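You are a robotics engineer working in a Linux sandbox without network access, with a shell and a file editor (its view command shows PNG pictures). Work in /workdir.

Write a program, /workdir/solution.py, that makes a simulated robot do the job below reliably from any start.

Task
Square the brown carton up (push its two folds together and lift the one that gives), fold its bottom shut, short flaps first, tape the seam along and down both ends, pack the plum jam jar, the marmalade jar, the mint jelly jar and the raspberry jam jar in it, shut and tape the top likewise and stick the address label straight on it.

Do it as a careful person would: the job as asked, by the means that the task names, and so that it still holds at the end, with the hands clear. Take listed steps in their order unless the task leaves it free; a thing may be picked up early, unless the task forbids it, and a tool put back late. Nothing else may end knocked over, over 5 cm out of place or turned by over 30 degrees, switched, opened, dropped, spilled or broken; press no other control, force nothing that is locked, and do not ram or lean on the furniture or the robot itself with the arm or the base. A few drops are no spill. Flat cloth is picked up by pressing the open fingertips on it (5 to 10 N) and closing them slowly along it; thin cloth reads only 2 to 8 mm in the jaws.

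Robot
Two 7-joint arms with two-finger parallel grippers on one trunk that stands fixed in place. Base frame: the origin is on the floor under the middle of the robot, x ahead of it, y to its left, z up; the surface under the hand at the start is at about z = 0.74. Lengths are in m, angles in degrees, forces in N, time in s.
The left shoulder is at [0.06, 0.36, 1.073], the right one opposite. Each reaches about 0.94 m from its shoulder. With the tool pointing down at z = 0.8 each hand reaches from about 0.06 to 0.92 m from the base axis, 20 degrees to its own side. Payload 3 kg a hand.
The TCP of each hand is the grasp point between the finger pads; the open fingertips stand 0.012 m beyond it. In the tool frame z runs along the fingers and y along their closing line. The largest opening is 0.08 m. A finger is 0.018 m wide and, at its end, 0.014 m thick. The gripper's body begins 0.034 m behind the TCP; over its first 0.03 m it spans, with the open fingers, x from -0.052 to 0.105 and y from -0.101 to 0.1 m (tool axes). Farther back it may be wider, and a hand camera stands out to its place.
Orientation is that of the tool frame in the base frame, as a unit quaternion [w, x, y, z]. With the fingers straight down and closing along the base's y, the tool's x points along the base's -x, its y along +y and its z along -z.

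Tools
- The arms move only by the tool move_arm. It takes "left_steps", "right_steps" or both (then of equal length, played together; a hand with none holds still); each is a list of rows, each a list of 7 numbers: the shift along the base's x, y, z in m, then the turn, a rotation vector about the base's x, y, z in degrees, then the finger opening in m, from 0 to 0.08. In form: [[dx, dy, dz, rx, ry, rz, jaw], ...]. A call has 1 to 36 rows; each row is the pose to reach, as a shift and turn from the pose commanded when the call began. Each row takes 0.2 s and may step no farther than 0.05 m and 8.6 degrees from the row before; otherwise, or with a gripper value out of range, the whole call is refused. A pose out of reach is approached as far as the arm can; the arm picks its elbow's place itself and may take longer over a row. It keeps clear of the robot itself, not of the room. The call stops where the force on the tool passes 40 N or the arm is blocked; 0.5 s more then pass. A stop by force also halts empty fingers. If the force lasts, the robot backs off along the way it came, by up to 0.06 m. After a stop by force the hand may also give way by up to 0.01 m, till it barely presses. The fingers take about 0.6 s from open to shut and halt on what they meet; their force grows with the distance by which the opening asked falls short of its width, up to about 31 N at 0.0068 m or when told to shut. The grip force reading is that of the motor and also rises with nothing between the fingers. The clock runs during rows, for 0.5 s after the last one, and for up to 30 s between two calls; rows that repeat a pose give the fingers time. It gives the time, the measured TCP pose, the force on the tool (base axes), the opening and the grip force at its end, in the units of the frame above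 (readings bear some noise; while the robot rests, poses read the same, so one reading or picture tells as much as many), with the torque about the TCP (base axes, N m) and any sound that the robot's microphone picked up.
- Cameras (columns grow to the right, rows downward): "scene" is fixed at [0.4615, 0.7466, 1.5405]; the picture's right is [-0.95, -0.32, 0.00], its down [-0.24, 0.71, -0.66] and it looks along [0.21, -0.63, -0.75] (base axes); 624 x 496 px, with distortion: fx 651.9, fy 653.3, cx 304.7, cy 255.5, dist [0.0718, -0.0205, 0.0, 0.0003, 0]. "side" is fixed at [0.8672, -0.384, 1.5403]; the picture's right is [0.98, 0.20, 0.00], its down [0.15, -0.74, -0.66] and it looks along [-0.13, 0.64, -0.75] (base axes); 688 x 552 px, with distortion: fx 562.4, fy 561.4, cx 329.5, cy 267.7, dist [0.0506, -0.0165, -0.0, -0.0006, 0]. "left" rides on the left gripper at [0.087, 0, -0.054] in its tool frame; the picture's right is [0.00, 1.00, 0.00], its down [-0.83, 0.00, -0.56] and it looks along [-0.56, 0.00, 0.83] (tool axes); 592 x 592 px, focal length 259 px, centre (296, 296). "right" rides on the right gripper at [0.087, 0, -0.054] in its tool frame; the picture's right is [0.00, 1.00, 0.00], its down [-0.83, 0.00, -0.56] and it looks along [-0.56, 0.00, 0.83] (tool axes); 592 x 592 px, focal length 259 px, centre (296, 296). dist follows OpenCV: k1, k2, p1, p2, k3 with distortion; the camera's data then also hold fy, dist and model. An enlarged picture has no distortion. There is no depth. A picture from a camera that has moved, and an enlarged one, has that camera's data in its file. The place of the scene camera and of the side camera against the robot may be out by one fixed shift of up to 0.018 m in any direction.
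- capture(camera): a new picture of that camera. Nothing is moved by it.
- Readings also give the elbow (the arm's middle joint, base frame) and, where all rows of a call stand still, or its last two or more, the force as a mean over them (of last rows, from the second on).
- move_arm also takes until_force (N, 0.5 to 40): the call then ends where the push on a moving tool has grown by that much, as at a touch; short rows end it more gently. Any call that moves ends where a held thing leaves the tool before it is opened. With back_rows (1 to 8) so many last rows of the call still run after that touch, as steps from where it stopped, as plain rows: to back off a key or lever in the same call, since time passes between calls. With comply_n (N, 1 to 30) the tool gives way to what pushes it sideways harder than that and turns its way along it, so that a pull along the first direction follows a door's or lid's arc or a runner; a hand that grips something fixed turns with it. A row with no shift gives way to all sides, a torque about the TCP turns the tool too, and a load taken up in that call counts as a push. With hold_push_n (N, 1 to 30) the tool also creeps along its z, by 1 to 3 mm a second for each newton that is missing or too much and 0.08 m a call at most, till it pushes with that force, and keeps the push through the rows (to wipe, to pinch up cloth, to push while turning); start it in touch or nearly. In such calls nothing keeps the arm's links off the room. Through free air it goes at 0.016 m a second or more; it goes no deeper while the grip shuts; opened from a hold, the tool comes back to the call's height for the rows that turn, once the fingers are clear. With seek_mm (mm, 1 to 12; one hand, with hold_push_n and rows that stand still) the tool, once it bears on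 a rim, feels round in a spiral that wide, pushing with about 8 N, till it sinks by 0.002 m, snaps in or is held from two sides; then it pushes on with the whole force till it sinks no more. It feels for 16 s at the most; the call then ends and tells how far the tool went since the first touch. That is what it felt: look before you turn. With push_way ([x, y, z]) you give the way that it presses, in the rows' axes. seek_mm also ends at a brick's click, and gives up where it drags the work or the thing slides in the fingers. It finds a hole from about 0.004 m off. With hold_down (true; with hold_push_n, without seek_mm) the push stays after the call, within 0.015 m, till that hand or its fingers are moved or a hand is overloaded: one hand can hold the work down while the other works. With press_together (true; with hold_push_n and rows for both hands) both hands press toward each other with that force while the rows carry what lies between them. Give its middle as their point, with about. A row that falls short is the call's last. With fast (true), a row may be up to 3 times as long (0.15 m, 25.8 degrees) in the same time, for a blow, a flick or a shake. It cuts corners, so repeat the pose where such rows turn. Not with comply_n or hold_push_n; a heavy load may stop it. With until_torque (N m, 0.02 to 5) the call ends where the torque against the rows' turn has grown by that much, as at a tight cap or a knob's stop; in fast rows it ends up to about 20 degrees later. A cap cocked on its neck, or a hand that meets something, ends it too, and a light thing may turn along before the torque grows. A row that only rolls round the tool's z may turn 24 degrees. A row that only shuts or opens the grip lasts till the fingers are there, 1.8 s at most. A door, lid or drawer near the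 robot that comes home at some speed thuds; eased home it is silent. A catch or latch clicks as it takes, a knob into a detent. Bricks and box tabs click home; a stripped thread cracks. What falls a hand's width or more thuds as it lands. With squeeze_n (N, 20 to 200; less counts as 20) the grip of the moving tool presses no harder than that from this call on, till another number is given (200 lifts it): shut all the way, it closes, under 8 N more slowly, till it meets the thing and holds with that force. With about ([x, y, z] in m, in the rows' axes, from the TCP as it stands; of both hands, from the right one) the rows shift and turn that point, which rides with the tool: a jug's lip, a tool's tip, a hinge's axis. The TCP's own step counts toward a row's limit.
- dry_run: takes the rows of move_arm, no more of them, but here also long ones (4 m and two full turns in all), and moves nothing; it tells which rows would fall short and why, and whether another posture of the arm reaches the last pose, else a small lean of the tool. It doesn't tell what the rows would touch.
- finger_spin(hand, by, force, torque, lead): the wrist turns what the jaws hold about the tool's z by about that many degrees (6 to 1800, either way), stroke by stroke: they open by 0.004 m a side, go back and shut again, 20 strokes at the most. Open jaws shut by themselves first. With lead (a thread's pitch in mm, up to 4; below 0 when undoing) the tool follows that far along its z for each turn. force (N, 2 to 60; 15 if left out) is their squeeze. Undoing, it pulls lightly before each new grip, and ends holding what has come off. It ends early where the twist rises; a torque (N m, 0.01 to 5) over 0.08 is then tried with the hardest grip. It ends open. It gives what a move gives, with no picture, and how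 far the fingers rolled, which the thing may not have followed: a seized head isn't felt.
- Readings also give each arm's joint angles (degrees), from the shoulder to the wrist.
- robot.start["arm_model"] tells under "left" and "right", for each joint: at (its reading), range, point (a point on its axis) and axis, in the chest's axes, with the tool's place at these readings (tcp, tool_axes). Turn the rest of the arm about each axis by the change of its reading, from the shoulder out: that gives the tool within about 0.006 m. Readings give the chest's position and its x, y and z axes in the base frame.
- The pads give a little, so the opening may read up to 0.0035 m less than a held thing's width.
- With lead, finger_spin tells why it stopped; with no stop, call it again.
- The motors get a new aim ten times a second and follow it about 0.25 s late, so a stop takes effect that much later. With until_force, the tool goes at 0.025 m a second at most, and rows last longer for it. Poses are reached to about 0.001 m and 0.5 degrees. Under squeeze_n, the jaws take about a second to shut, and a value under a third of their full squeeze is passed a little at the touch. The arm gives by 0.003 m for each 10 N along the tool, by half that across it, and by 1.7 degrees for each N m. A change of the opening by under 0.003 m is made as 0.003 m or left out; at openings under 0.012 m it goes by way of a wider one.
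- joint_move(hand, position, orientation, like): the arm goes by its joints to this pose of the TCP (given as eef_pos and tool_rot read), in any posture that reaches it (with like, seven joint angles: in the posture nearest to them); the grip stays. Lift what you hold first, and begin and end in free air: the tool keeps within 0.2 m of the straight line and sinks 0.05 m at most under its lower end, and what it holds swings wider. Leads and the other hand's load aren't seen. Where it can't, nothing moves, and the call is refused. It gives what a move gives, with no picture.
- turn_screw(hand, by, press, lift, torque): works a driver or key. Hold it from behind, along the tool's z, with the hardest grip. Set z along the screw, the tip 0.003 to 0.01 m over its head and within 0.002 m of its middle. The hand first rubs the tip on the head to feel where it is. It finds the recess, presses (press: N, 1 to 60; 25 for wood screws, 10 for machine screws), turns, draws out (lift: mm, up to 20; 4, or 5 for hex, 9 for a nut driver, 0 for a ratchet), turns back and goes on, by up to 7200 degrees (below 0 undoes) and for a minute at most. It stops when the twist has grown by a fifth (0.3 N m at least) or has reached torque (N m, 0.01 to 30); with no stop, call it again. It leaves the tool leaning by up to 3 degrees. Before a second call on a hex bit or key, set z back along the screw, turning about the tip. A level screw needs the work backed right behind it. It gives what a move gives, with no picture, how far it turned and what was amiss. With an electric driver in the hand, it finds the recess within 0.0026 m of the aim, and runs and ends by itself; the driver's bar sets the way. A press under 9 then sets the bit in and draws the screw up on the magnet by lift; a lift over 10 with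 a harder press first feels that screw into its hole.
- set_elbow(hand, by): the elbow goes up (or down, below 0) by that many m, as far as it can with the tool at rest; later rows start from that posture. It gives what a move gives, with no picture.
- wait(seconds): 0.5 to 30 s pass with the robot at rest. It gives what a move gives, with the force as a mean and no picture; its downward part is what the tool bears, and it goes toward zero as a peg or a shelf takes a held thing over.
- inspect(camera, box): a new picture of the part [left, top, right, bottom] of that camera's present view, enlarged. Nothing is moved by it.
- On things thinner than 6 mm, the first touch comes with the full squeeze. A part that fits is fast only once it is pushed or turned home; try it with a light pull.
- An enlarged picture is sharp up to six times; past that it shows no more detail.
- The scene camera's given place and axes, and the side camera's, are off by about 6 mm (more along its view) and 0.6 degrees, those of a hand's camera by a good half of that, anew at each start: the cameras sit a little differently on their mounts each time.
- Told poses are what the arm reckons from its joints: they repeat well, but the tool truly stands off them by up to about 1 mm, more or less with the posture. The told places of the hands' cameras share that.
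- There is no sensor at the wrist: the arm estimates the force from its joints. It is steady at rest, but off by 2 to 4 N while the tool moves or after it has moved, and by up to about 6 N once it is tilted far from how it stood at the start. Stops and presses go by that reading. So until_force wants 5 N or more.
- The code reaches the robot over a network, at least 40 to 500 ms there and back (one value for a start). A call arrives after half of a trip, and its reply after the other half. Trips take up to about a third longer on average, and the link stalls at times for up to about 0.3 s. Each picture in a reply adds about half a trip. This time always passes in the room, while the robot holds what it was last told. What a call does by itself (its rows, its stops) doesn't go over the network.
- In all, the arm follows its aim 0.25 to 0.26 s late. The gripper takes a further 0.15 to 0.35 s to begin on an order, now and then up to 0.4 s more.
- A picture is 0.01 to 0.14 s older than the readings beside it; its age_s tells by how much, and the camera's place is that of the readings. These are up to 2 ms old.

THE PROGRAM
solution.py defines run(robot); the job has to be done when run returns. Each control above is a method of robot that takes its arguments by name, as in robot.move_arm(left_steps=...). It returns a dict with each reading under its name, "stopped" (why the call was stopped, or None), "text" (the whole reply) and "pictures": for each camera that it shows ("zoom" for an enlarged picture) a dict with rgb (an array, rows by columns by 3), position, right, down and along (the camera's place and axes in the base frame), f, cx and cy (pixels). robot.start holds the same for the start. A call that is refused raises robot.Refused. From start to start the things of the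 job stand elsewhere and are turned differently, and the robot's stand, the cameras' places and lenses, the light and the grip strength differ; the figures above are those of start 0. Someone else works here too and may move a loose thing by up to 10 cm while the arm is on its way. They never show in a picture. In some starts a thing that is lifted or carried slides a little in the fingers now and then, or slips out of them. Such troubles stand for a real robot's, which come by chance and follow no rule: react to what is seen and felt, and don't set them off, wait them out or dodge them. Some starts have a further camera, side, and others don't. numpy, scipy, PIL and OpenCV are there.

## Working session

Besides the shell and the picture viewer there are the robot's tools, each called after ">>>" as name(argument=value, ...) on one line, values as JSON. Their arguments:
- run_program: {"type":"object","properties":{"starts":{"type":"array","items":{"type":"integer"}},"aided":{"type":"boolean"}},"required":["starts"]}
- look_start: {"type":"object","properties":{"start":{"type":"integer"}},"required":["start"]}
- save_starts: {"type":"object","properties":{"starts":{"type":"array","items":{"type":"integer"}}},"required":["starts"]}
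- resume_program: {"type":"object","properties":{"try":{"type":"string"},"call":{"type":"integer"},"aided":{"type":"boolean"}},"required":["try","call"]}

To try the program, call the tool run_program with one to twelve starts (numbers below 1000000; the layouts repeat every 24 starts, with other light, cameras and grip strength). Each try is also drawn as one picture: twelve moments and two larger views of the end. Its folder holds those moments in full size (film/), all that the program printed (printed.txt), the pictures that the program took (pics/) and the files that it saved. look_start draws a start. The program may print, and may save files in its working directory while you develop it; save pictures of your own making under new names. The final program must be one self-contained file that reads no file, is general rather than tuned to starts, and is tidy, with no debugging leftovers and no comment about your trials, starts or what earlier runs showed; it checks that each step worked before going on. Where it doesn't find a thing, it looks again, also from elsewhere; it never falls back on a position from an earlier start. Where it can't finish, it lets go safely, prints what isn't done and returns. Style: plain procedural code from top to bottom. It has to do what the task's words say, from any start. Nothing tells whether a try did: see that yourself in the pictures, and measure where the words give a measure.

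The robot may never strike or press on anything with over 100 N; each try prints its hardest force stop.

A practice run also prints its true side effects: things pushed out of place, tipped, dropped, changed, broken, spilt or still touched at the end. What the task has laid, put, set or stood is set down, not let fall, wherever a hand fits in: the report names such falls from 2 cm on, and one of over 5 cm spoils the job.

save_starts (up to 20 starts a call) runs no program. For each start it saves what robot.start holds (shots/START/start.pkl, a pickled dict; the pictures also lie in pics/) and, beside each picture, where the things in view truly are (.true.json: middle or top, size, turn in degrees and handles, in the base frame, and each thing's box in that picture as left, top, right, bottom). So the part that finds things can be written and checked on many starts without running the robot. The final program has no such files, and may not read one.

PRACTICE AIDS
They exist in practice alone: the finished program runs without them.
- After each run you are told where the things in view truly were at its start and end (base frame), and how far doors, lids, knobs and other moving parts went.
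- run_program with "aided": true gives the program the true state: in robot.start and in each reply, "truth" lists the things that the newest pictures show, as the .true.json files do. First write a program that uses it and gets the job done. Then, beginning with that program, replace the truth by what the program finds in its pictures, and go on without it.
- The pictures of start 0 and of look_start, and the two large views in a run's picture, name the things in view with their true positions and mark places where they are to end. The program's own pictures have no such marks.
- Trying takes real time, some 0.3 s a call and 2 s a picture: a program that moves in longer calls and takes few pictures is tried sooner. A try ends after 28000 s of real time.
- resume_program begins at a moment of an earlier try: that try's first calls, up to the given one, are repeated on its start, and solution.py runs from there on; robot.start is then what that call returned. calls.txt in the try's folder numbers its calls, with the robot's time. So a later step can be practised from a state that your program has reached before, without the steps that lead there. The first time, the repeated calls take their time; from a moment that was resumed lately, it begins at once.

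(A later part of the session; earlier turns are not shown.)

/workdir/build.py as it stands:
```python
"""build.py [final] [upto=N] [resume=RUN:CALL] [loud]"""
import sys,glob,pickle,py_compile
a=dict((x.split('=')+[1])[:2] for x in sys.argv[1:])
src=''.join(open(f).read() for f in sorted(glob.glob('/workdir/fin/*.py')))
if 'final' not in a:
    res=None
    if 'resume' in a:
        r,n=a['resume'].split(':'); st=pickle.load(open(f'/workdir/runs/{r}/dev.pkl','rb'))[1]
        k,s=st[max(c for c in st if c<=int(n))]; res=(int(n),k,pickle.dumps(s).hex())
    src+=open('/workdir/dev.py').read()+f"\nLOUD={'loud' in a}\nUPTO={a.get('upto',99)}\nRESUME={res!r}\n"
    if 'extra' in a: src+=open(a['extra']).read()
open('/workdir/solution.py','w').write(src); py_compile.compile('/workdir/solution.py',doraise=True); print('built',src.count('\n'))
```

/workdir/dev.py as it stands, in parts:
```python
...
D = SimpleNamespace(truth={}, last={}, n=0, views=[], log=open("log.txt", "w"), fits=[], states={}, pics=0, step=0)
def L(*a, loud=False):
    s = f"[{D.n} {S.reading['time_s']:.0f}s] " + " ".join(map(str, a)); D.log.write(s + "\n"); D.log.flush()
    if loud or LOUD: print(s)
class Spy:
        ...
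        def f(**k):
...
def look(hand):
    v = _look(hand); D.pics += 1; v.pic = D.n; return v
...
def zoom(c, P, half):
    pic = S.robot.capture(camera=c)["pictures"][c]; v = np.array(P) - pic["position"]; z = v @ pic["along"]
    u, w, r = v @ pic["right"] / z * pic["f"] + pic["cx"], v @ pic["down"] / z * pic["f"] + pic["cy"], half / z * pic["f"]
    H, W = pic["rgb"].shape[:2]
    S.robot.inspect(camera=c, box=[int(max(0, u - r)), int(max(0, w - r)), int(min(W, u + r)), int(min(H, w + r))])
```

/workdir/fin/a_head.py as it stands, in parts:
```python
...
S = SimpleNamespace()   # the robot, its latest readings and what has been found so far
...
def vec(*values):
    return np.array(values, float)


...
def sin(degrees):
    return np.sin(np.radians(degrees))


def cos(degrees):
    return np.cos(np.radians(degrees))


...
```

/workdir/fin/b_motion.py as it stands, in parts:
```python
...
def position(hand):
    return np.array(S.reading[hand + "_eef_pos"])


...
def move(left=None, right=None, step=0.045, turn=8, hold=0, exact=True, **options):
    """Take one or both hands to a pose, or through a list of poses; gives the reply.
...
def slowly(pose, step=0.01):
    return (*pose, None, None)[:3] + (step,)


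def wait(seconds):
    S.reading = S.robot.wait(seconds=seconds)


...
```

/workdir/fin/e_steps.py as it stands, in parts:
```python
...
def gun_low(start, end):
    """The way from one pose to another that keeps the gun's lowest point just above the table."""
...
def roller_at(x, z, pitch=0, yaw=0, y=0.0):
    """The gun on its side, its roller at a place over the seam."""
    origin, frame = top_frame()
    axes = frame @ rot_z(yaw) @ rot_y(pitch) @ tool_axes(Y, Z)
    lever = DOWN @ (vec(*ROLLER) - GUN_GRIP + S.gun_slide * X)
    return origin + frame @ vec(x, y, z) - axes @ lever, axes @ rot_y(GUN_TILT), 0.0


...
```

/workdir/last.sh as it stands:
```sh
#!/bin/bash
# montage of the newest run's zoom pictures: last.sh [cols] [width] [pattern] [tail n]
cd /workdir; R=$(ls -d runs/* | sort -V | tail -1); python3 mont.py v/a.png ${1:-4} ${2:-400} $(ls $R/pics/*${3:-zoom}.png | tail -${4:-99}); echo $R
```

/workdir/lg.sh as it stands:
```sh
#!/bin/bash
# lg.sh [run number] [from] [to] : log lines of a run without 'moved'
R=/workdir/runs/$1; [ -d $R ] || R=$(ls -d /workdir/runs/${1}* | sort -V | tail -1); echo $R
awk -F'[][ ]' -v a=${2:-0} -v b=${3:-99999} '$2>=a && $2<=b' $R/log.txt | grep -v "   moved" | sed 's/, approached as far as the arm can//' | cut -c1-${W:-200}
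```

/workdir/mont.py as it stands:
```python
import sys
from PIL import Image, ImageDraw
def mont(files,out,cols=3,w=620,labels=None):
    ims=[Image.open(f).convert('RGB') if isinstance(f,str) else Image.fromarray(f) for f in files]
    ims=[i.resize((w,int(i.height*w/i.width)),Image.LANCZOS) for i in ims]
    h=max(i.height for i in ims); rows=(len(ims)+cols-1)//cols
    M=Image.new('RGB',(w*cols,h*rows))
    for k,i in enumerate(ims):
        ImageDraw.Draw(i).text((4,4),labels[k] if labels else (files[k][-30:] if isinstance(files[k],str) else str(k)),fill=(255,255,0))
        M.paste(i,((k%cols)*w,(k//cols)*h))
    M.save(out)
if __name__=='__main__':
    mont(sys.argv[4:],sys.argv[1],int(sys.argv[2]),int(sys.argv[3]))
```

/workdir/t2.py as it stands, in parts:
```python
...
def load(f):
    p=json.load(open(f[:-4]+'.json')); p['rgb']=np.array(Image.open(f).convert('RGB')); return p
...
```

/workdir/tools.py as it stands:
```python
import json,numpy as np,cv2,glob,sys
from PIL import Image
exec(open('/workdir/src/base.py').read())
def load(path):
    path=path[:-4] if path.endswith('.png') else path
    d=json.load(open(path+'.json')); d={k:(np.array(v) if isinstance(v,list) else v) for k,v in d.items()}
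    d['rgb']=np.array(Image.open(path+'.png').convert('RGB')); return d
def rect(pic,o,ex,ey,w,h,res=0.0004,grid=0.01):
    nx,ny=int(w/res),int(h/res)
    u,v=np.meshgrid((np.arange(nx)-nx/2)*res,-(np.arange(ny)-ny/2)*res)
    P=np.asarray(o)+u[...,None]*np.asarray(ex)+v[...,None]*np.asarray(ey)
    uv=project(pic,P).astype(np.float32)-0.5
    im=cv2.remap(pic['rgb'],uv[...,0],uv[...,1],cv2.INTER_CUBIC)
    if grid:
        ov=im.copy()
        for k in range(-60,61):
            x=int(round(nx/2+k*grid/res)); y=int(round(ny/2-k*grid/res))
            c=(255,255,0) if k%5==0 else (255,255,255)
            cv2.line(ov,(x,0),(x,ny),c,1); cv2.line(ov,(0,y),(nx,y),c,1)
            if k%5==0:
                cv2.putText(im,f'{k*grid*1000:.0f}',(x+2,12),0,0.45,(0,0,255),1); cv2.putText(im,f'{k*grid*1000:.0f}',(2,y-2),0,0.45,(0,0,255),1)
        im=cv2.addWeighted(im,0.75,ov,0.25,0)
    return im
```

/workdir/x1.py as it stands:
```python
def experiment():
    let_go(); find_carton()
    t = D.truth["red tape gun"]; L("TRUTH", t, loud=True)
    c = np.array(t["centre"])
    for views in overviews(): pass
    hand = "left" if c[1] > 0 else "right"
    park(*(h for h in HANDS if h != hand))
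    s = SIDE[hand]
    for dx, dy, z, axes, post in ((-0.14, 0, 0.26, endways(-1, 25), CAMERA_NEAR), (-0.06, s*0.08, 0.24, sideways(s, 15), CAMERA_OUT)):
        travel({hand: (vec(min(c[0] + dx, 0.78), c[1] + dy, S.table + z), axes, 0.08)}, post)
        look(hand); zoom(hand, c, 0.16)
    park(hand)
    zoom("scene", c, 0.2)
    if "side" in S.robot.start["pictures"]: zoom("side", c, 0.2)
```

>>> resume_program(try="086_start10", call=136, aided=true)

```text
start 10: the program ran to its end; ended at 406 s after 35 calls; force stops 0; side effects: none; picture: runs/087_start10/film.png
truly, at the start (base frame, m): brown carton middle [0.659, 0.077, 0.742], turned -56.0 degrees; plum jam jar middle [0.609, 0.312, 0.773], turned -84.0 degrees; brown carton inside top [0.624, 0.054, 0.813], turned -56.0 degrees; marmalade jar middle [0.601, 0.403, 0.773], turned -83.0 degrees; mint jelly jar middle [0.688, 0.307, 0.773], turned -77.0 degrees; raspberry jam jar middle [0.713, 0.408, 0.773], turned -69.0 degrees; address label middle [0.824, 0.33, 0.815], turned -58.0 degrees; brown carton left bottom flap middle [0.576, 0.057, 0.748], turned to 0.0 degrees (shut 90.0, open 0.0); brown carton front bottom flap middle [0.59, 0.03, 0.742], turned to 0.0 degrees (shut 90.0, open 0.0); brown carton back bottom flap middle [0.669, -0.085, 0.751], turned to 0.0 degrees (shut 90.0, open 0.0); pressing block middle [0.28, 0.64, 0.758], turned 0.0 degrees; brown carton left wall middle [0.642, 0.102, 0.748], turned to 2.0 degrees (shut 90.0, open 0.0)
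truly, at the end (base frame, m): brown carton middle [0.651, 0.123, 0.859], turned 175.0 degrees; plum jam jar middle [0.609, 0.312, 0.773], turned -84.0 degrees; brown carton inside top [0.645, 0.052, 0.901], turned 175.0 degrees; marmalade jar middle [0.601, 0.403, 0.773], turned -83.0 degrees; mint jelly jar middle [0.688, 0.307, 0.773], turned -77.0 degrees; raspberry jam jar middle [0.713, 0.408, 0.773], turned -69.0 degrees; address label middle [0.824, 0.33, 0.815], turned -58.0 degrees; pressing block middle [0.28, 0.64, 0.758], turned 0.0 degrees; brown carton front bottom flap middle [0.649, 0.095, 0.929], turned to 52.9 degrees (shut 90.0, open 0.0)
truly, parts that move: brown carton left bottom flap turns from 90 (shut) to 0 (open) degrees: 0 at the start, 0 to 111.5 on the way, 88.6 at the end; brown carton front bottom flap turns from 90 (shut) to 0 (open) degrees: 0 at the start, -89.2 to 90.3 on the way, 52.9 at the end; brown carton back bottom flap turns from 90 (shut) to 0 (open) degrees: 0 at the start, -88.6 to 90.3 on the way, 52.9 at the end; brown carton left wall turns from 90 (shut) to 0 (open) degrees: 2 at the start, 2 to 133.5 on the way, 87.4 at the end; brown carton left top flap turns from 90 (shut) to 0 (open) degrees: 0 at the start, 0 to 1.3 on the way, 1.3 at the end; brown carton front top flap turns from 90 (shut) to 0 (open) degrees: 0 at the start, -0.9 to 4.1 on the way, 0.8 at the end; brown carton back wall turns from 90 (shut) to 0 (open) degrees: 178 at the start, 46.5 to 178 on the way, 92.6 at the end; brown carton back top flap turns from 90 (shut) to 0 (open) degrees: 0 at the start, -0.9 to 1.9 on the way, 1.1 at the end
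[137 348s] let_go:1409 l[0.588 0.056 0.927] F[0 0 9] w0.0391 r[0.779 0.038 0.961] F[-2  0  0] w0.0300
[138 350s] let_go:1411 l[0.589 0.056 0.965] F[ 0 -1  3] w0.0395 r[0.773 0.001 0.974] F[-1  1 -1] w0.0300
[139 352s] let_go:1412 l[0.589 0.056 1.098] F[-2  0  1] w0.0395 r[0.774 0.    1.101] F[-3  1  0] w0.0300
[140 354s] let_go:1412 l[0.589 0.201 1.098] F[1 0 3] w0.0395 r[ 0.648 -0.2    1.1  ] F[-1  2  0] w0.0300
[141 357s] side_views:602 l[0.642 0.242 1.1  ] F[-1  0  2] w0.0395 q[  5   6   2 108  20  65 -92]
[142 362s] side_views:602 r[ 0.642 -0.138  1.101] F[-1  1 -1] w0.0300 q[  6   9  11 105  17  62 -81]
[143 366s] side_views:602 l[0.641 0.242 1.1  ] F[-1  0  2] w0.0794 r[ 0.642 -0.138  1.1  ] F[-1  2  0] w0.0802
[145 368s] FIT standing [0.641 0.052] [-5. 87. 76. 82. 55. 54.] 0.94 T[0.651 0.123 0.859] y175.0 t90 in[0.645, 0.052, 0.901] bbf=53 btf=1 bw=93 fbf=53 ftf=1 lbf=89 ltf=1 lw=87 rbf=89 rw=87
[145 368s] TRUTH {'name': 'red tape gun', 'centre': [0.873, 0.172, 0.789], 'size': [0.307, 0.125, 0.058], 'yaw': -115.0, 'tilt': 90, 'foot_top_z': [0.676, 0.903], 'handles': [[0.912, 0.257, 0.772]]}
[146 368s] overviews:502 l[0.641 0.242 1.1  ] F[-1  0  3] w0.0794 r[ 0.641 -0.2    1.1  ] F[-1  2  0] w0.0802
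[147 371s] overviews:503 l[0.577 0.24  1.101] F[ 0 -1  2] w0.0794 r[ 0.578 -0.24   1.1  ] F[0 1 0] w0.0802
[150 374s] overviews:503 l[0.657 0.359 1.08 ] F[-1 -1  3] w0.0794 r[ 0.658 -0.36   1.08 ] F[-1  2  0] w0.0802
[153 378s] overviews:502 l[0.657 0.359 1.1  ] F[-1  1  4] w0.0794 r[ 0.658 -0.36   1.1  ] F[-1  1  0] w0.0802
[154 380s] overviews:503 l[0.537 0.17  1.181] F[-2  0  3] w0.0794 r[ 0.538 -0.17   1.18 ] F[-1  1  0] w0.0802
[157 383s] experiment:1562 r[ 0.538 -0.2    1.18 ] F[0 2 0] w0.0802
[158 385s] experiment:1562 r[ 0.458 -0.46   1.1  ] F[0 2 1] w0.0802
[159 387s] experiment:1565 l[0.732 0.171 1.   ] F[ 0 -2  4] w0.0794
[163 390s] experiment:1565 l[0.779 0.252 0.98 ] F[-1  0  2] w0.0794
[167 395s] experiment:1567 l[0.779 0.252 1.101] F[0 0 1] w0.0794
[168 398s] experiment:1567 l[0.648 0.251 1.101] F[-1  0  2] w0.0794
[169 400s] experiment:1567 l[0.457 0.46  1.101] F[1 1 1] w0.0794
[171 404s] END
```

```bash
cd /workdir && ls runs | tail -2 && ls runs/087_start10/pics/*.png | tr '\n' ' ' && ./last.sh 2 600
```

```text
086_start2
087_start10
runs/087_start10/pics/180_left.png runs/087_start10/pics/181_right.png runs/087_start10/pics/185_left.png runs/087_start10/pics/186_right.png runs/087_start10/pics/188_left.png runs/087_start10/pics/189_right.png runs/087_start10/pics/192_left.png runs/087_start10/pics/193_right.png runs/087_start10/pics/197_left.png runs/087_start10/pics/198_left.png runs/087_start10/pics/200_zoom.png runs/087_start10/pics/202_left.png runs/087_start10/pics/203_left.png runs/087_start10/pics/204_zoom.png runs/087_start10/pics/208_scene.png runs/087_start10/pics/209_zoom.png runs/087_start10
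```

View /workdir/v/a.png

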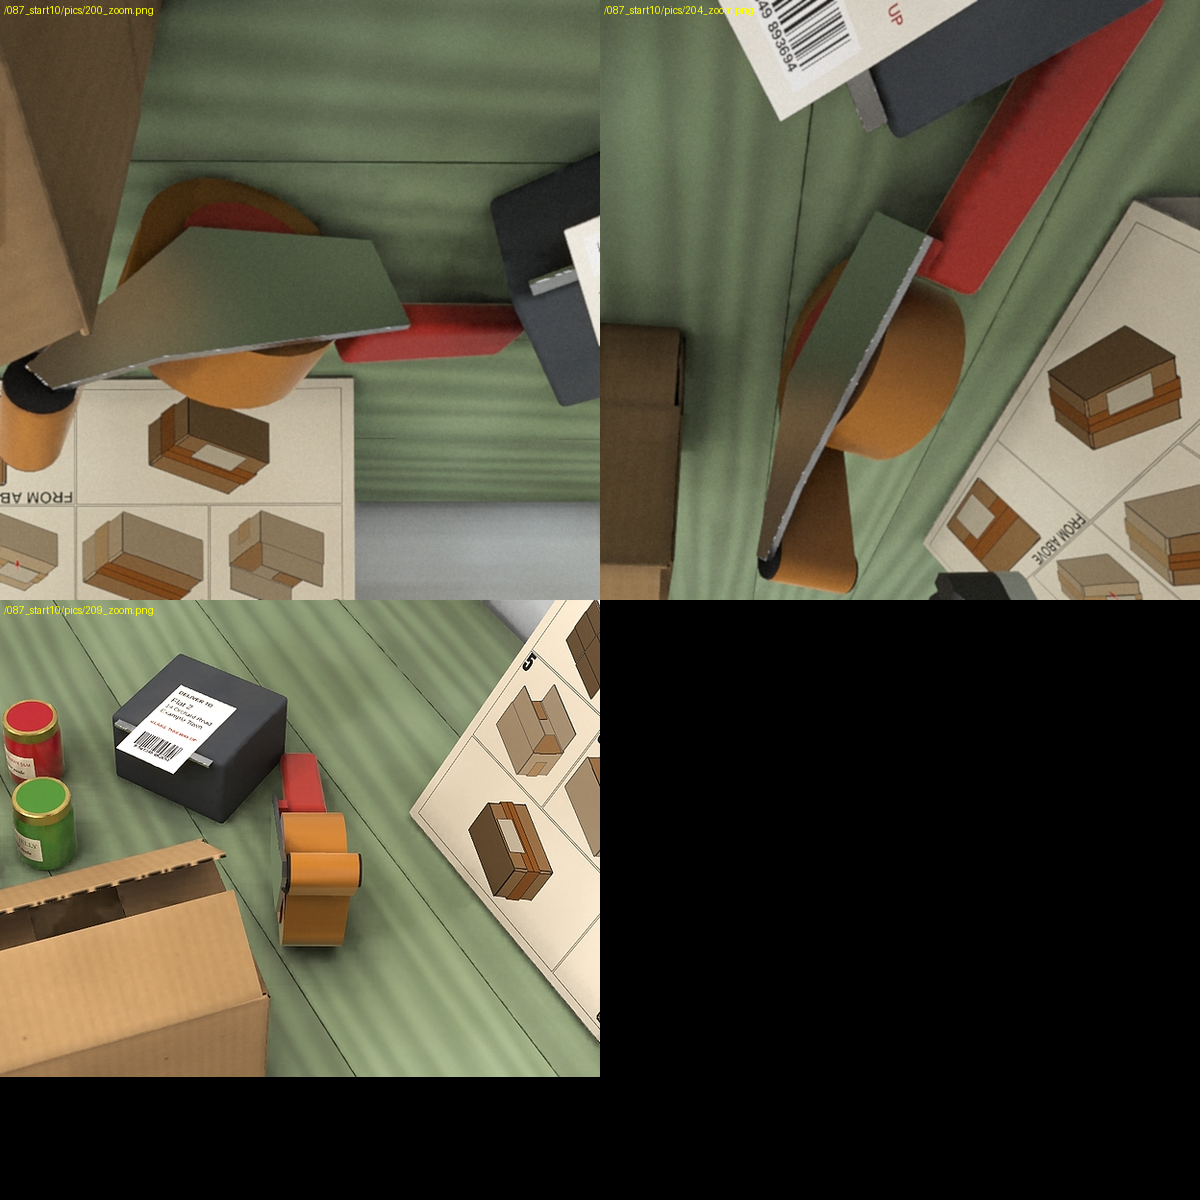

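```bash
cd /workdir && python3 build.py resume=074_start6:315 extra=x1.py loud
```

```text
built 1569
```

>>> resume_program(try="074_start6", call=315, aided=true)

```text
start 6: the program ran to its end; ended at 851 s after 35 calls; force stops 0; side effects: none; picture: runs/088_start6/film.png
truly, at the start (base frame, m): brown carton middle [0.689, 0.123, 0.742], turned -63.0 degrees; plum jam jar middle [0.601, 0.315, 0.773], turned -106.0 degrees; brown carton inside top [0.652, 0.104, 0.813], turned -63.0 degrees; marmalade jar middle [0.599, 0.412, 0.773], turned -81.0 degrees; mint jelly jar middle [0.708, 0.313, 0.773], turned -93.0 degrees; raspberry jam jar middle [0.721, 0.408, 0.773], turned -64.0 degrees; address label middle [0.83, 0.325, 0.815], turned -56.0 degrees; pressing block middle [0.28, 0.64, 0.758], turned 0.0 degrees; brown carton left bottom flap middle [0.604, 0.113, 0.748], turned to 0.0 degrees (shut 90.0, open 0.0); brown carton front bottom flap middle [0.615, 0.084, 0.742], turned to 0.0 degrees (shut 90.0, open 0.0); brown carton back bottom flap middle [0.679, -0.04, 0.751], turned to 0.0 degrees (shut 90.0, open 0.0); pressing block middle [0.195, 0.65, 0.758], turned 0.0 degrees; brown carton right bottom flap middle [0.696, -0.065, 0.744], turned to -0.0 degrees (shut 90.0, open 0.0); brown carton left wall middle [0.675, 0.15, 0.748], turned to 2.0 degrees (shut 90.0, open 0.0); brown carton back wall middle [0.753, -0.001, 0.751], turned to 178.0 degrees (shut 90.0, open 0.0); basket hoop middle [0.285, 0.81, 0.75], turned 0.0 degrees
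truly, at the end (base frame, m): brown carton middle [0.652, 0.111, 0.79], turned -12.0 degrees; plum jam jar middle [0.679, 0.0, 0.781], turned -109.0 degrees; brown carton inside top [0.638, 0.041, 0.748], turned -12.0 degrees; marmalade jar middle [0.586, 0.02, 0.781], turned -83.0 degrees; mint jelly jar middle [0.69, 0.058, 0.781], turned -75.0 degrees; raspberry jam jar middle [0.599, 0.079, 0.781], turned -39.0 degrees; address label middle [0.83, 0.325, 0.815], turned -56.0 degrees; pressing block middle [0.28, 0.64, 0.758], turned 0.0 degrees; red tape gun middle [0.694, -0.286, 0.786], turned -37.0 degrees
truly, parts that move: brown carton left bottom flap turns from 90 (shut) to 0 (open) degrees: 0 at the start, 0 to 114.4 on the way, 89.7 at the end; brown carton front bottom flap turns from 90 (shut) to 0 (open) degrees: 0 at the start, -90.8 to 90.3 on the way, 90 at the end; brown carton back bottom flap turns from 90 (shut) to 0 (open) degrees: 0 at the start, -88.2 to 90.4 on the way, 90 at the end; brown carton right bottom flap turns from 90 (shut) to 0 (open) degrees: -0 at the start, -0.4 to 113.2 on the way, 89.8 at the end; brown carton left wall turns from 90 (shut) to 0 (open) degrees: 2 at the start, 2 to 133.5 on the way, 88.5 at the end; brown carton back wall turns from 90 (shut) to 0 (open) degrees: 178 at the start, 46.5 to 178 on the way, 91.5 at the end; brown carton left top flap turns from 90 (shut) to 0 (open) degrees: 0 at the start, -95.5 to 101 on the way, 88 at the end; brown carton front top flap turns from 90 (shut) to 0 (open) degrees: 0 at the start, -89.8 to 90.3 on the way, 52.4 at the end
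[316 796s] let_go:1409 l[0.586 0.051 0.86 ] F[0 2 4] w0.0398 r[ 0.687 -0.253  0.92 ] F[2 0 0] w0.0300
[317 798s] let_go:1411 l[0.586 0.051 0.897] F[ 2  0 -1] w0.0402 r[ 0.688 -0.253  0.959] F[ 2  0 -1] w0.0300
[318 800s] let_go:1412 l[0.586 0.05  1.037] F[ 0  2 -1] w0.0402 r[ 0.687 -0.253  1.1  ] F[ 0  1 -1] w0.0300
[319 801s] let_go:1412 l[0.586 0.2   1.097] F[ 1  1 -1] w0.0402 r[ 0.648 -0.253  1.1  ] F[ 0  1 -1] w0.0300
[320 804s] side_views:602 l[0.64  0.231 1.1  ] F[0 3 0] w0.0402 q[  5   5   2 109  20  64 -90]
[321 809s] side_views:602 l[0.639 0.23  1.1  ] F[0 2 0] w0.0800 r[ 0.639 -0.15   1.1  ] F[0 0 0] w0.0796
[323 813s] FIT standing [0.639 0.04 ] [-12.  91.  88.  89.  52.  53.] 0.8 T[0.652 0.111 0.79 ] y-12.0 t90 in[0.638, 0.041, 0.748] btf=52 bw=92 fbf=90 ftf=52 ltf=88 lw=88 rtf=88 rw=88
[323 813s] TRUTH {'name': 'red tape gun', 'centre': [0.694, -0.286, 0.786], 'size': [0.307, 0.125, 0.058], 'yaw': -37.0, 'tilt': 90, 'foot_top_z': [0.706, 0.865], 'handles': [[0.621, -0.231, 0.758]]}
[324 813s] overviews:502 l[0.639 0.23  1.1  ] F[0 2 0] w0.0800 r[ 0.638 -0.2    1.1  ] F[1 1 0] w0.0796
[325 816s] overviews:503 r[ 0.578 -0.24   1.1  ] F[ 0  2 -2] w0.0796 q[  3  -4  10 119   1  65  13]
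[326 819s] overviews:503 l[0.577 0.239 1.099] F[0 2 0] w0.0800 r[ 0.578 -0.239  1.1  ] F[-1  1  0] w0.0796
[329 822s] overviews:503 l[0.658 0.36  1.079] F[0 1 1] w0.0800 r[ 0.658 -0.36   1.08 ] F[1 2 0] w0.0796
[332 825s] overviews:502 l[0.647 0.36  1.1  ] F[1 1 1] w0.0800 r[ 0.648 -0.36   1.101] F[-1  2  1] w0.0796
[333 827s] overviews:503 l[0.537 0.17  1.18 ] F[0 2 1] w0.0800 r[ 0.538 -0.17   1.181] F[-1  2  0] w0.0796
[336 830s] experiment:1562 l[0.537 0.199 1.179] F[0 1 1] w0.0800
[337 832s] experiment:1562 l[0.458 0.46  1.1  ] F[1 2 2] w0.0800
[338 834s] experiment:1565 r[ 0.554 -0.286  1.   ] F[0 1 0] w0.0796
[342 836s] experiment:1565 r[ 0.634 -0.366  0.98 ] F[-2  1 -1] w0.0796 q[ -12   11    9  119   16   52 -104]
[343 842s] experiment:1565 r[ 0.634 -0.366  0.98 ] F[-1  1 -1] w0.0796
[347 843s] experiment:1567 r[ 0.634 -0.366  1.1  ] F[ 0  2 -2] w0.0796
[348 846s] experiment:1567 r[ 0.458 -0.46   1.1  ] F[0 1 0] w0.0796
[350 850s] END
```

```bash
cd /workdir && ./last.sh 2 500
```

```text
runs/088_start6
```

View /workdir/v/a.png

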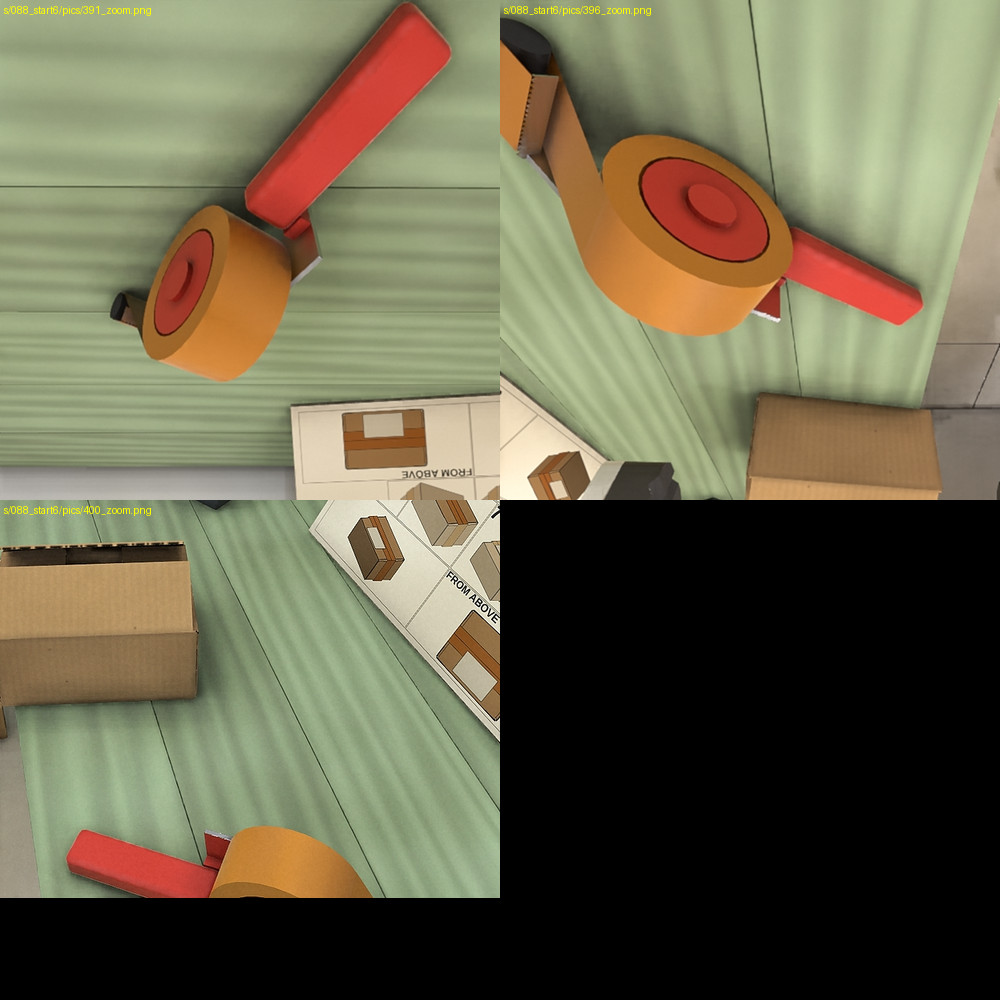

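```bash
cd /workdir
cat > x1.py <<'EOF'
def experiment():
    S.holding = "tape gun"
    way = gun_low(S.aim["right"], roller_at(0.03, 0, y=-0.27))
    way += [slowly((vec(*point[:2], way[-1][0][2]), axes), 0.012) for point, axes, _ in (roller_at(0.135, 0, -10, y=y) for y in (-0.13, 0))]
    try: move(right=way)
    except Failed as f: print(f)
    for k in range(2):
        look("right"); L(D.truth["red tape gun"], loud=True)
        zoom("scene", position("right") - 0.08 * Z, 0.25)
        wait(1)
EOF
python3 build.py resume=086_start10:135 extra=x1.py loud
```

```text
built 1565
```

>>> resume_program(try="086_start10", call=135, aided=true)

```text
start 10: the program ran to its end; ended at 357 s after 9 calls; force stops 0; side effects: jp carton back bottom is still touched; jp carton front bottom is still touched; picture: runs/089_start10/film.png
truly, at the start (base frame, m): brown carton middle [0.659, 0.077, 0.742], turned -56.0 degrees; plum jam jar middle [0.609, 0.312, 0.773], turned -84.0 degrees; brown carton inside top [0.624, 0.054, 0.813], turned -56.0 degrees; marmalade jar middle [0.601, 0.403, 0.773], turned -83.0 degrees; mint jelly jar middle [0.688, 0.307, 0.773], turned -77.0 degrees; raspberry jam jar middle [0.713, 0.408, 0.773], turned -69.0 degrees; address label middle [0.824, 0.33, 0.815], turned -58.0 degrees; brown carton left bottom flap middle [0.576, 0.057, 0.748], turned to 0.0 degrees (shut 90.0, open 0.0); brown carton front bottom flap middle [0.59, 0.03, 0.742], turned to 0.0 degrees (shut 90.0, open 0.0); brown carton back bottom flap middle [0.669, -0.085, 0.751], turned to 0.0 degrees (shut 90.0, open 0.0); pressing block middle [0.28, 0.64, 0.758], turned 0.0 degrees; brown carton left wall middle [0.642, 0.102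, 0.748], turned to 2.0 degrees (shut 90.0, open 0.0)
truly, at the end (base frame, m): brown carton middle [0.651, 0.124, 0.859], turned 175.0 degrees; plum jam jar middle [0.609, 0.312, 0.773], turned -84.0 degrees; brown carton inside top [0.645, 0.052, 0.901], turned 175.0 degrees; marmalade jar middle [0.601, 0.403, 0.773], turned -83.0 degrees; mint jelly jar middle [0.688, 0.307, 0.773], turned -77.0 degrees; raspberry jam jar middle [0.713, 0.408, 0.773], turned -69.0 degrees; address label middle [0.824, 0.33, 0.815], turned -58.0 degrees; brown carton back bottom flap middle [0.635, 0.017, 0.908], turned to 88.0 degrees (shut 90.0, open 0.0); brown carton front bottom flap middle [0.648, 0.088, 0.908], turned to 88.2 degrees (shut 90.0, open 0.0); brown carton back wall middle [0.632, -0.019, 0.859], turned to 92.8 degrees (shut 90.0, open 0.0); brown carton left bottom flap middle [0.708, 0.048, 0.903], turned to 89.6 degrees (shut 90.0, open 0.0); brown carton left wall middle [0.743, 0.043, 0.859], turned to 87.2 degrees (shut 90.0, open 0.0); brown carton back top flap middle [0.632, -0.018, 0.775], turned to 0.7 degrees (shut 90.0, open 0.0); brown carton front top flap middle [0.651, 0.123, 0.775], turned to 0.7 degrees (shut 90.0, open 0.0); brown carton left top flap middle [0.742, 0.043, 0.779], turned to 1.2 degrees (shut 90.0, open 0.0); red tape gun middle [0.842, 0.022, 0.769], turned -131.0 degrees
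truly, parts that move: brown carton left bottom flap turns from 90 (shut) to 0 (open) degrees: 0 at the start, 0 to 111.5 on the way, 89.6 at the end; brown carton front bottom flap turns from 90 (shut) to 0 (open) degrees: 0 at the start, -89.2 to 90.3 on the way, 88.2 at the end; brown carton back bottom flap turns from 90 (shut) to 0 (open) degrees: 0 at the start, -88.6 to 90.3 on the way, 88 at the end; brown carton left wall turns from 90 (shut) to 0 (open) degrees: 2 at the start, 2 to 133.5 on the way, 87.2 at the end; brown carton left top flap turns from 90 (shut) to 0 (open) degrees: 0 at the start, 0 to 1.2 on the way, 1.2 at the end; brown carton front top flap turns from 90 (shut) to 0 (open) degrees: 0 at the start, -0.9 to 4.1 on the way, 0.7 at the end; brown carton back wall turns from 90 (shut) to 0 (open) degrees: 178 at the start, 46.5 to 178 on the way, 92.8 at the end; brown carton back top flap turns from 90 (shut) to 0 (open) degrees: 0 at the start, -0.9 to 1.9 on the way, 0.7 at the end
[136 342s] experiment:1560 r[ 0.772 -0.037  0.961] F[-2  0  0] w0.0000 g19 stopped in row 35 (right hand): the held thing left the tool; the commanded pose is now the measured one
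[136] experiment:1560 stopped in row 35 (right hand): the held thing left the tool; the commanded pose is now the measured one
stopped in row 35 (right hand): the held thing left the tool; the commanded pose is now the measured one
[137 350s] {'name': 'red tape gun', 'centre': [0.842, 0.022, 0.769], 'size': [0.307, 0.125, 0.058], 'yaw': -131.0, 'tilt': 0, 'foot_top_z': [0.74, 0.798], 'handles': [[0.89, 0.104, 0.769]]}
[141 354s] {'name': 'red tape gun', 'centre': [0.842, 0.022, 0.769], 'size': [0.307, 0.125, 0.058], 'yaw': -131.0, 'tilt': 0, 'foot_top_z': [0.74, 0.798], 'handles': [[0.89, 0.104, 0.769]]}
[144 357s] END
```

```bash
cd /workdir; ./last.sh 2 500; cat kin.py | head -50; python3 - <<'EOF'
import json
for s in (0,3,6,10,13,16):
    t=json.load(open(f'/workdir/shots/{s}/pics/'+[f for f in __import__("os").listdir(f"/workdir/shots/{s}/pics") if f.endswith("scene.true.json")][0]))
    t=t if isinstance(t,list) else t.get('things',t)
    print(s,[(x['name'][:14],x.get('centre'),x.get('yaw')) for x in t if 'carton' not in x['name'] and 'jar' not in x['name']])
EOF
```

```text
runs/089_start10
import pickle,numpy as np
from tools import *
M=pickle.load(open('/workdir/shots/17/start.pkl','rb'))['arm_model']
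CH=A(0,0,1.073)
def _rm(a,t):
    K=np.array([[0,-a[2],a[1]],[a[2],0,-a[0]],[-a[1],a[0],0]]); return np.eye(3)+np.sin(t)*K+(1-np.cos(t))*K@K
MM={h:dict(at=np.array(M[h]['at']),rng=np.array(M[h]['range']),pt=np.array(M[h]['point'])+CH,ax=np.array([unit(a) for a in M[h]['axis']]),tcp=np.array(M[h]['tcp'])+CH,R=Rot.from_matrix(np.array(M[h]['tool_axes']).T).as_matrix()) for h in M}
def fk(h,q):
    m=MM[h]; R=np.eye(3); t=np.zeros(3); P=[];X=[]
    for i in range(7):
        p=R@m['pt'][i]+t; a=R@m['ax'][i]; P.append(p); X.append(a)
        Q=_rm(a,np.radians(q[i]-m['at'][i])); R=Q@R; t=Q@(t-p)+p
    return R@m['tcp']+t,R@m['R'],np.array(P),np.array(X)
def ik(h,p,R,q,iters=60,centre=0.0):
    m=MM[h]; q=np.array(q,float); mid=m['rng'].mean(1); half=(m['rng'][:,1]-m['rng'][:,0])/2
    for it in range(iters):
        pp,RR,P,X=fk(h,q)
        e=np.r_[p-pp,0.3*Rot.from_matrix(R@RR.T).as_rotvec()]
        if np.linalg.norm(e)<1e-4 and (centre==0 or it>iters//2): break
        J=np.vstack([np.cross(X,pp-P).T,0.3*X.T])
        Ji=J.T@np.linalg.inv(J@J.T+1e-4*np.eye(6))
        d=np.degrees(Ji@e)
        if centre and it<iters//2:
            u=(q-mid)/half; d+=(np.eye(7)-Ji@J)@(-centre*u**5*10)
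        s=np.abs(d).max(); d*=min(1,12/s) if s>0 else 1
        q=np.clip(q+d,m['rng'][:,0],m['rng'][:,1])
    pp,RR,P,X=fk(h,q)
    return q,np.linalg.norm(np.r_[p-pp,0.3*Rot.from_matrix(R@RR.T).as_rotvec()])
def margin(h,q): r=MM[h]['rng']; return np.minimum(q-r[:,0],r[:,1]-q).min()
def sols(h,p,R,n=30,seed=0):
    rg=np.random.default_rng(seed); r=MM[h]['rng']; out=[]
    for k in range(n):
        q=rg.uniform(r[:,0],r[:,1])*0.8; q[3]=rg.uniform(50,150)
        q,e=ik(h,p,R,q,80,1.0)
        if e<1e-3 and not any(np.abs(q-o).max()<20 for o in out): out.append(q)
    out.sort(key=lambda q:-margin(h,q))
    return out
def show(h,p,R,n=30,k=6):
    for q in sols(h,p,R,n)[:k]:
        P=fk(h,q)[2]; print('  ',q.round(0),'m',margin(h,q).round(0),'elbow',P[3].round(2),'wrist',P[4].round(2))
0 [('address label', [0.828, 0.37, 0.815], -121.0)]
3 [('address label', [0.822, 0.39, 0.815], -77.0), ('pressing block', [0.28, 0.64, 0.758], 0.0), ('pressing block', [0.195, 0.65, 0.758], 0.0)]
6 [('address label', [0.83, 0.325, 0.815], -56.0), ('pressing block', [0.28, 0.64, 0.758], 0.0), ('pressing block', [0.195, 0.65, 0.758], 0.0), ('basket hoop', [0.285, 0.81, 0.75], 0.0)]
10 [('address label', [0.824, 0.33, 0.815], -58.0), ('pressing block', [0.28, 0.64, 0.758], 0.0)]
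13 [('address label', [0.818, 0.339, 0.815], -73.0)]
16 [('address label', [0.837, 0.393, 0.815], -93.0), ('pressing block', [0.28, 0.64, 0.758], 0.0)]
```

View /workdir/runs/089_start10/film/11_357s.png

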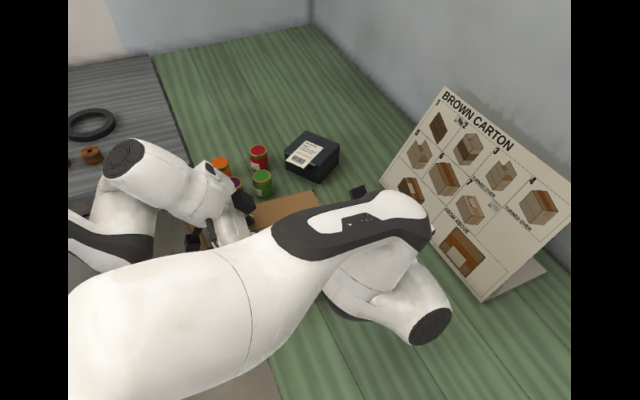

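```bash
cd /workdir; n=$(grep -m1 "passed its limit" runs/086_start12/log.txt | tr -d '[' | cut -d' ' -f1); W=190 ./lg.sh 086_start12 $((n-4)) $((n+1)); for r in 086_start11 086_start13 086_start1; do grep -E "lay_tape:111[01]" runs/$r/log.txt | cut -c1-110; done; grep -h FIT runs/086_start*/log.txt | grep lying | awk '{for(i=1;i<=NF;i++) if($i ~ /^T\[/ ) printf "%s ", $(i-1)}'
```

```text
/workdir/runs/086_start12
[323 724s] tape_far_end:1067 r[0.773 0.019 1.044] F[-1  1 -3] w0.0220 g40 heard: rip
[325 728s] tape_far_end:1072 r[0.763 0.02  1.035] F[0 1 7] w0.0220 g40 heard: rip
[326 730s] lay_tape:1109 r[0.668 0.033 1.035] F[ 2  0 20] w0.0220 g40 heard: rip, rip
[327 732s] lay_tape:1110 l[0.64  0.092 0.855] F[-1  0  3] w0.0600 stops so far: 1, the hardest at 40 N stopped in row 21 (left hand): the force on the tool passed its limit at 40 N (the read
[328 738s] lay_gun_aside:1033 r[0.672 0.032 1.059] F[-1  0 -3] w0.0220 g40 stops so far: 1, the hardest at 40 N
[138 305s] lay_tape:1110 l[0.651 0.107 0.923] F[-2  1 11] w0.0592
[348 781s] lay_tape:1110 l[0.657 0.095 0.854] F[-3  3 12] w0.0597
[134 294s] lay_tape:1110 l[0.65  0.098 0.924] F[-2  0 12] w0.0589
[343 751s] lay_tape:1110 l[0.646 0.086 0.855] F[-1  0 11] w0.0600
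[177 419s] lay_tape:1110 l[0.648 0.116 0.924] F[-1  2 13] w0.0603
[367 891s] lay_tape:1110 l[0.642 0.095 0.855] F[-3  2 16] w0.0598
0.58 0.57 0.65 0.61 0.64 0.91 0.92 0.91 0.88 0.88 0.92 0.97 0.92 0.65 0.61 0.64 0.94 0.94 0.67 0.74 0.75 0.94 0.94 0.63 0.7 0.74 0.94 0.94 0.75 0.89 0.87 0.91 0.97 
```

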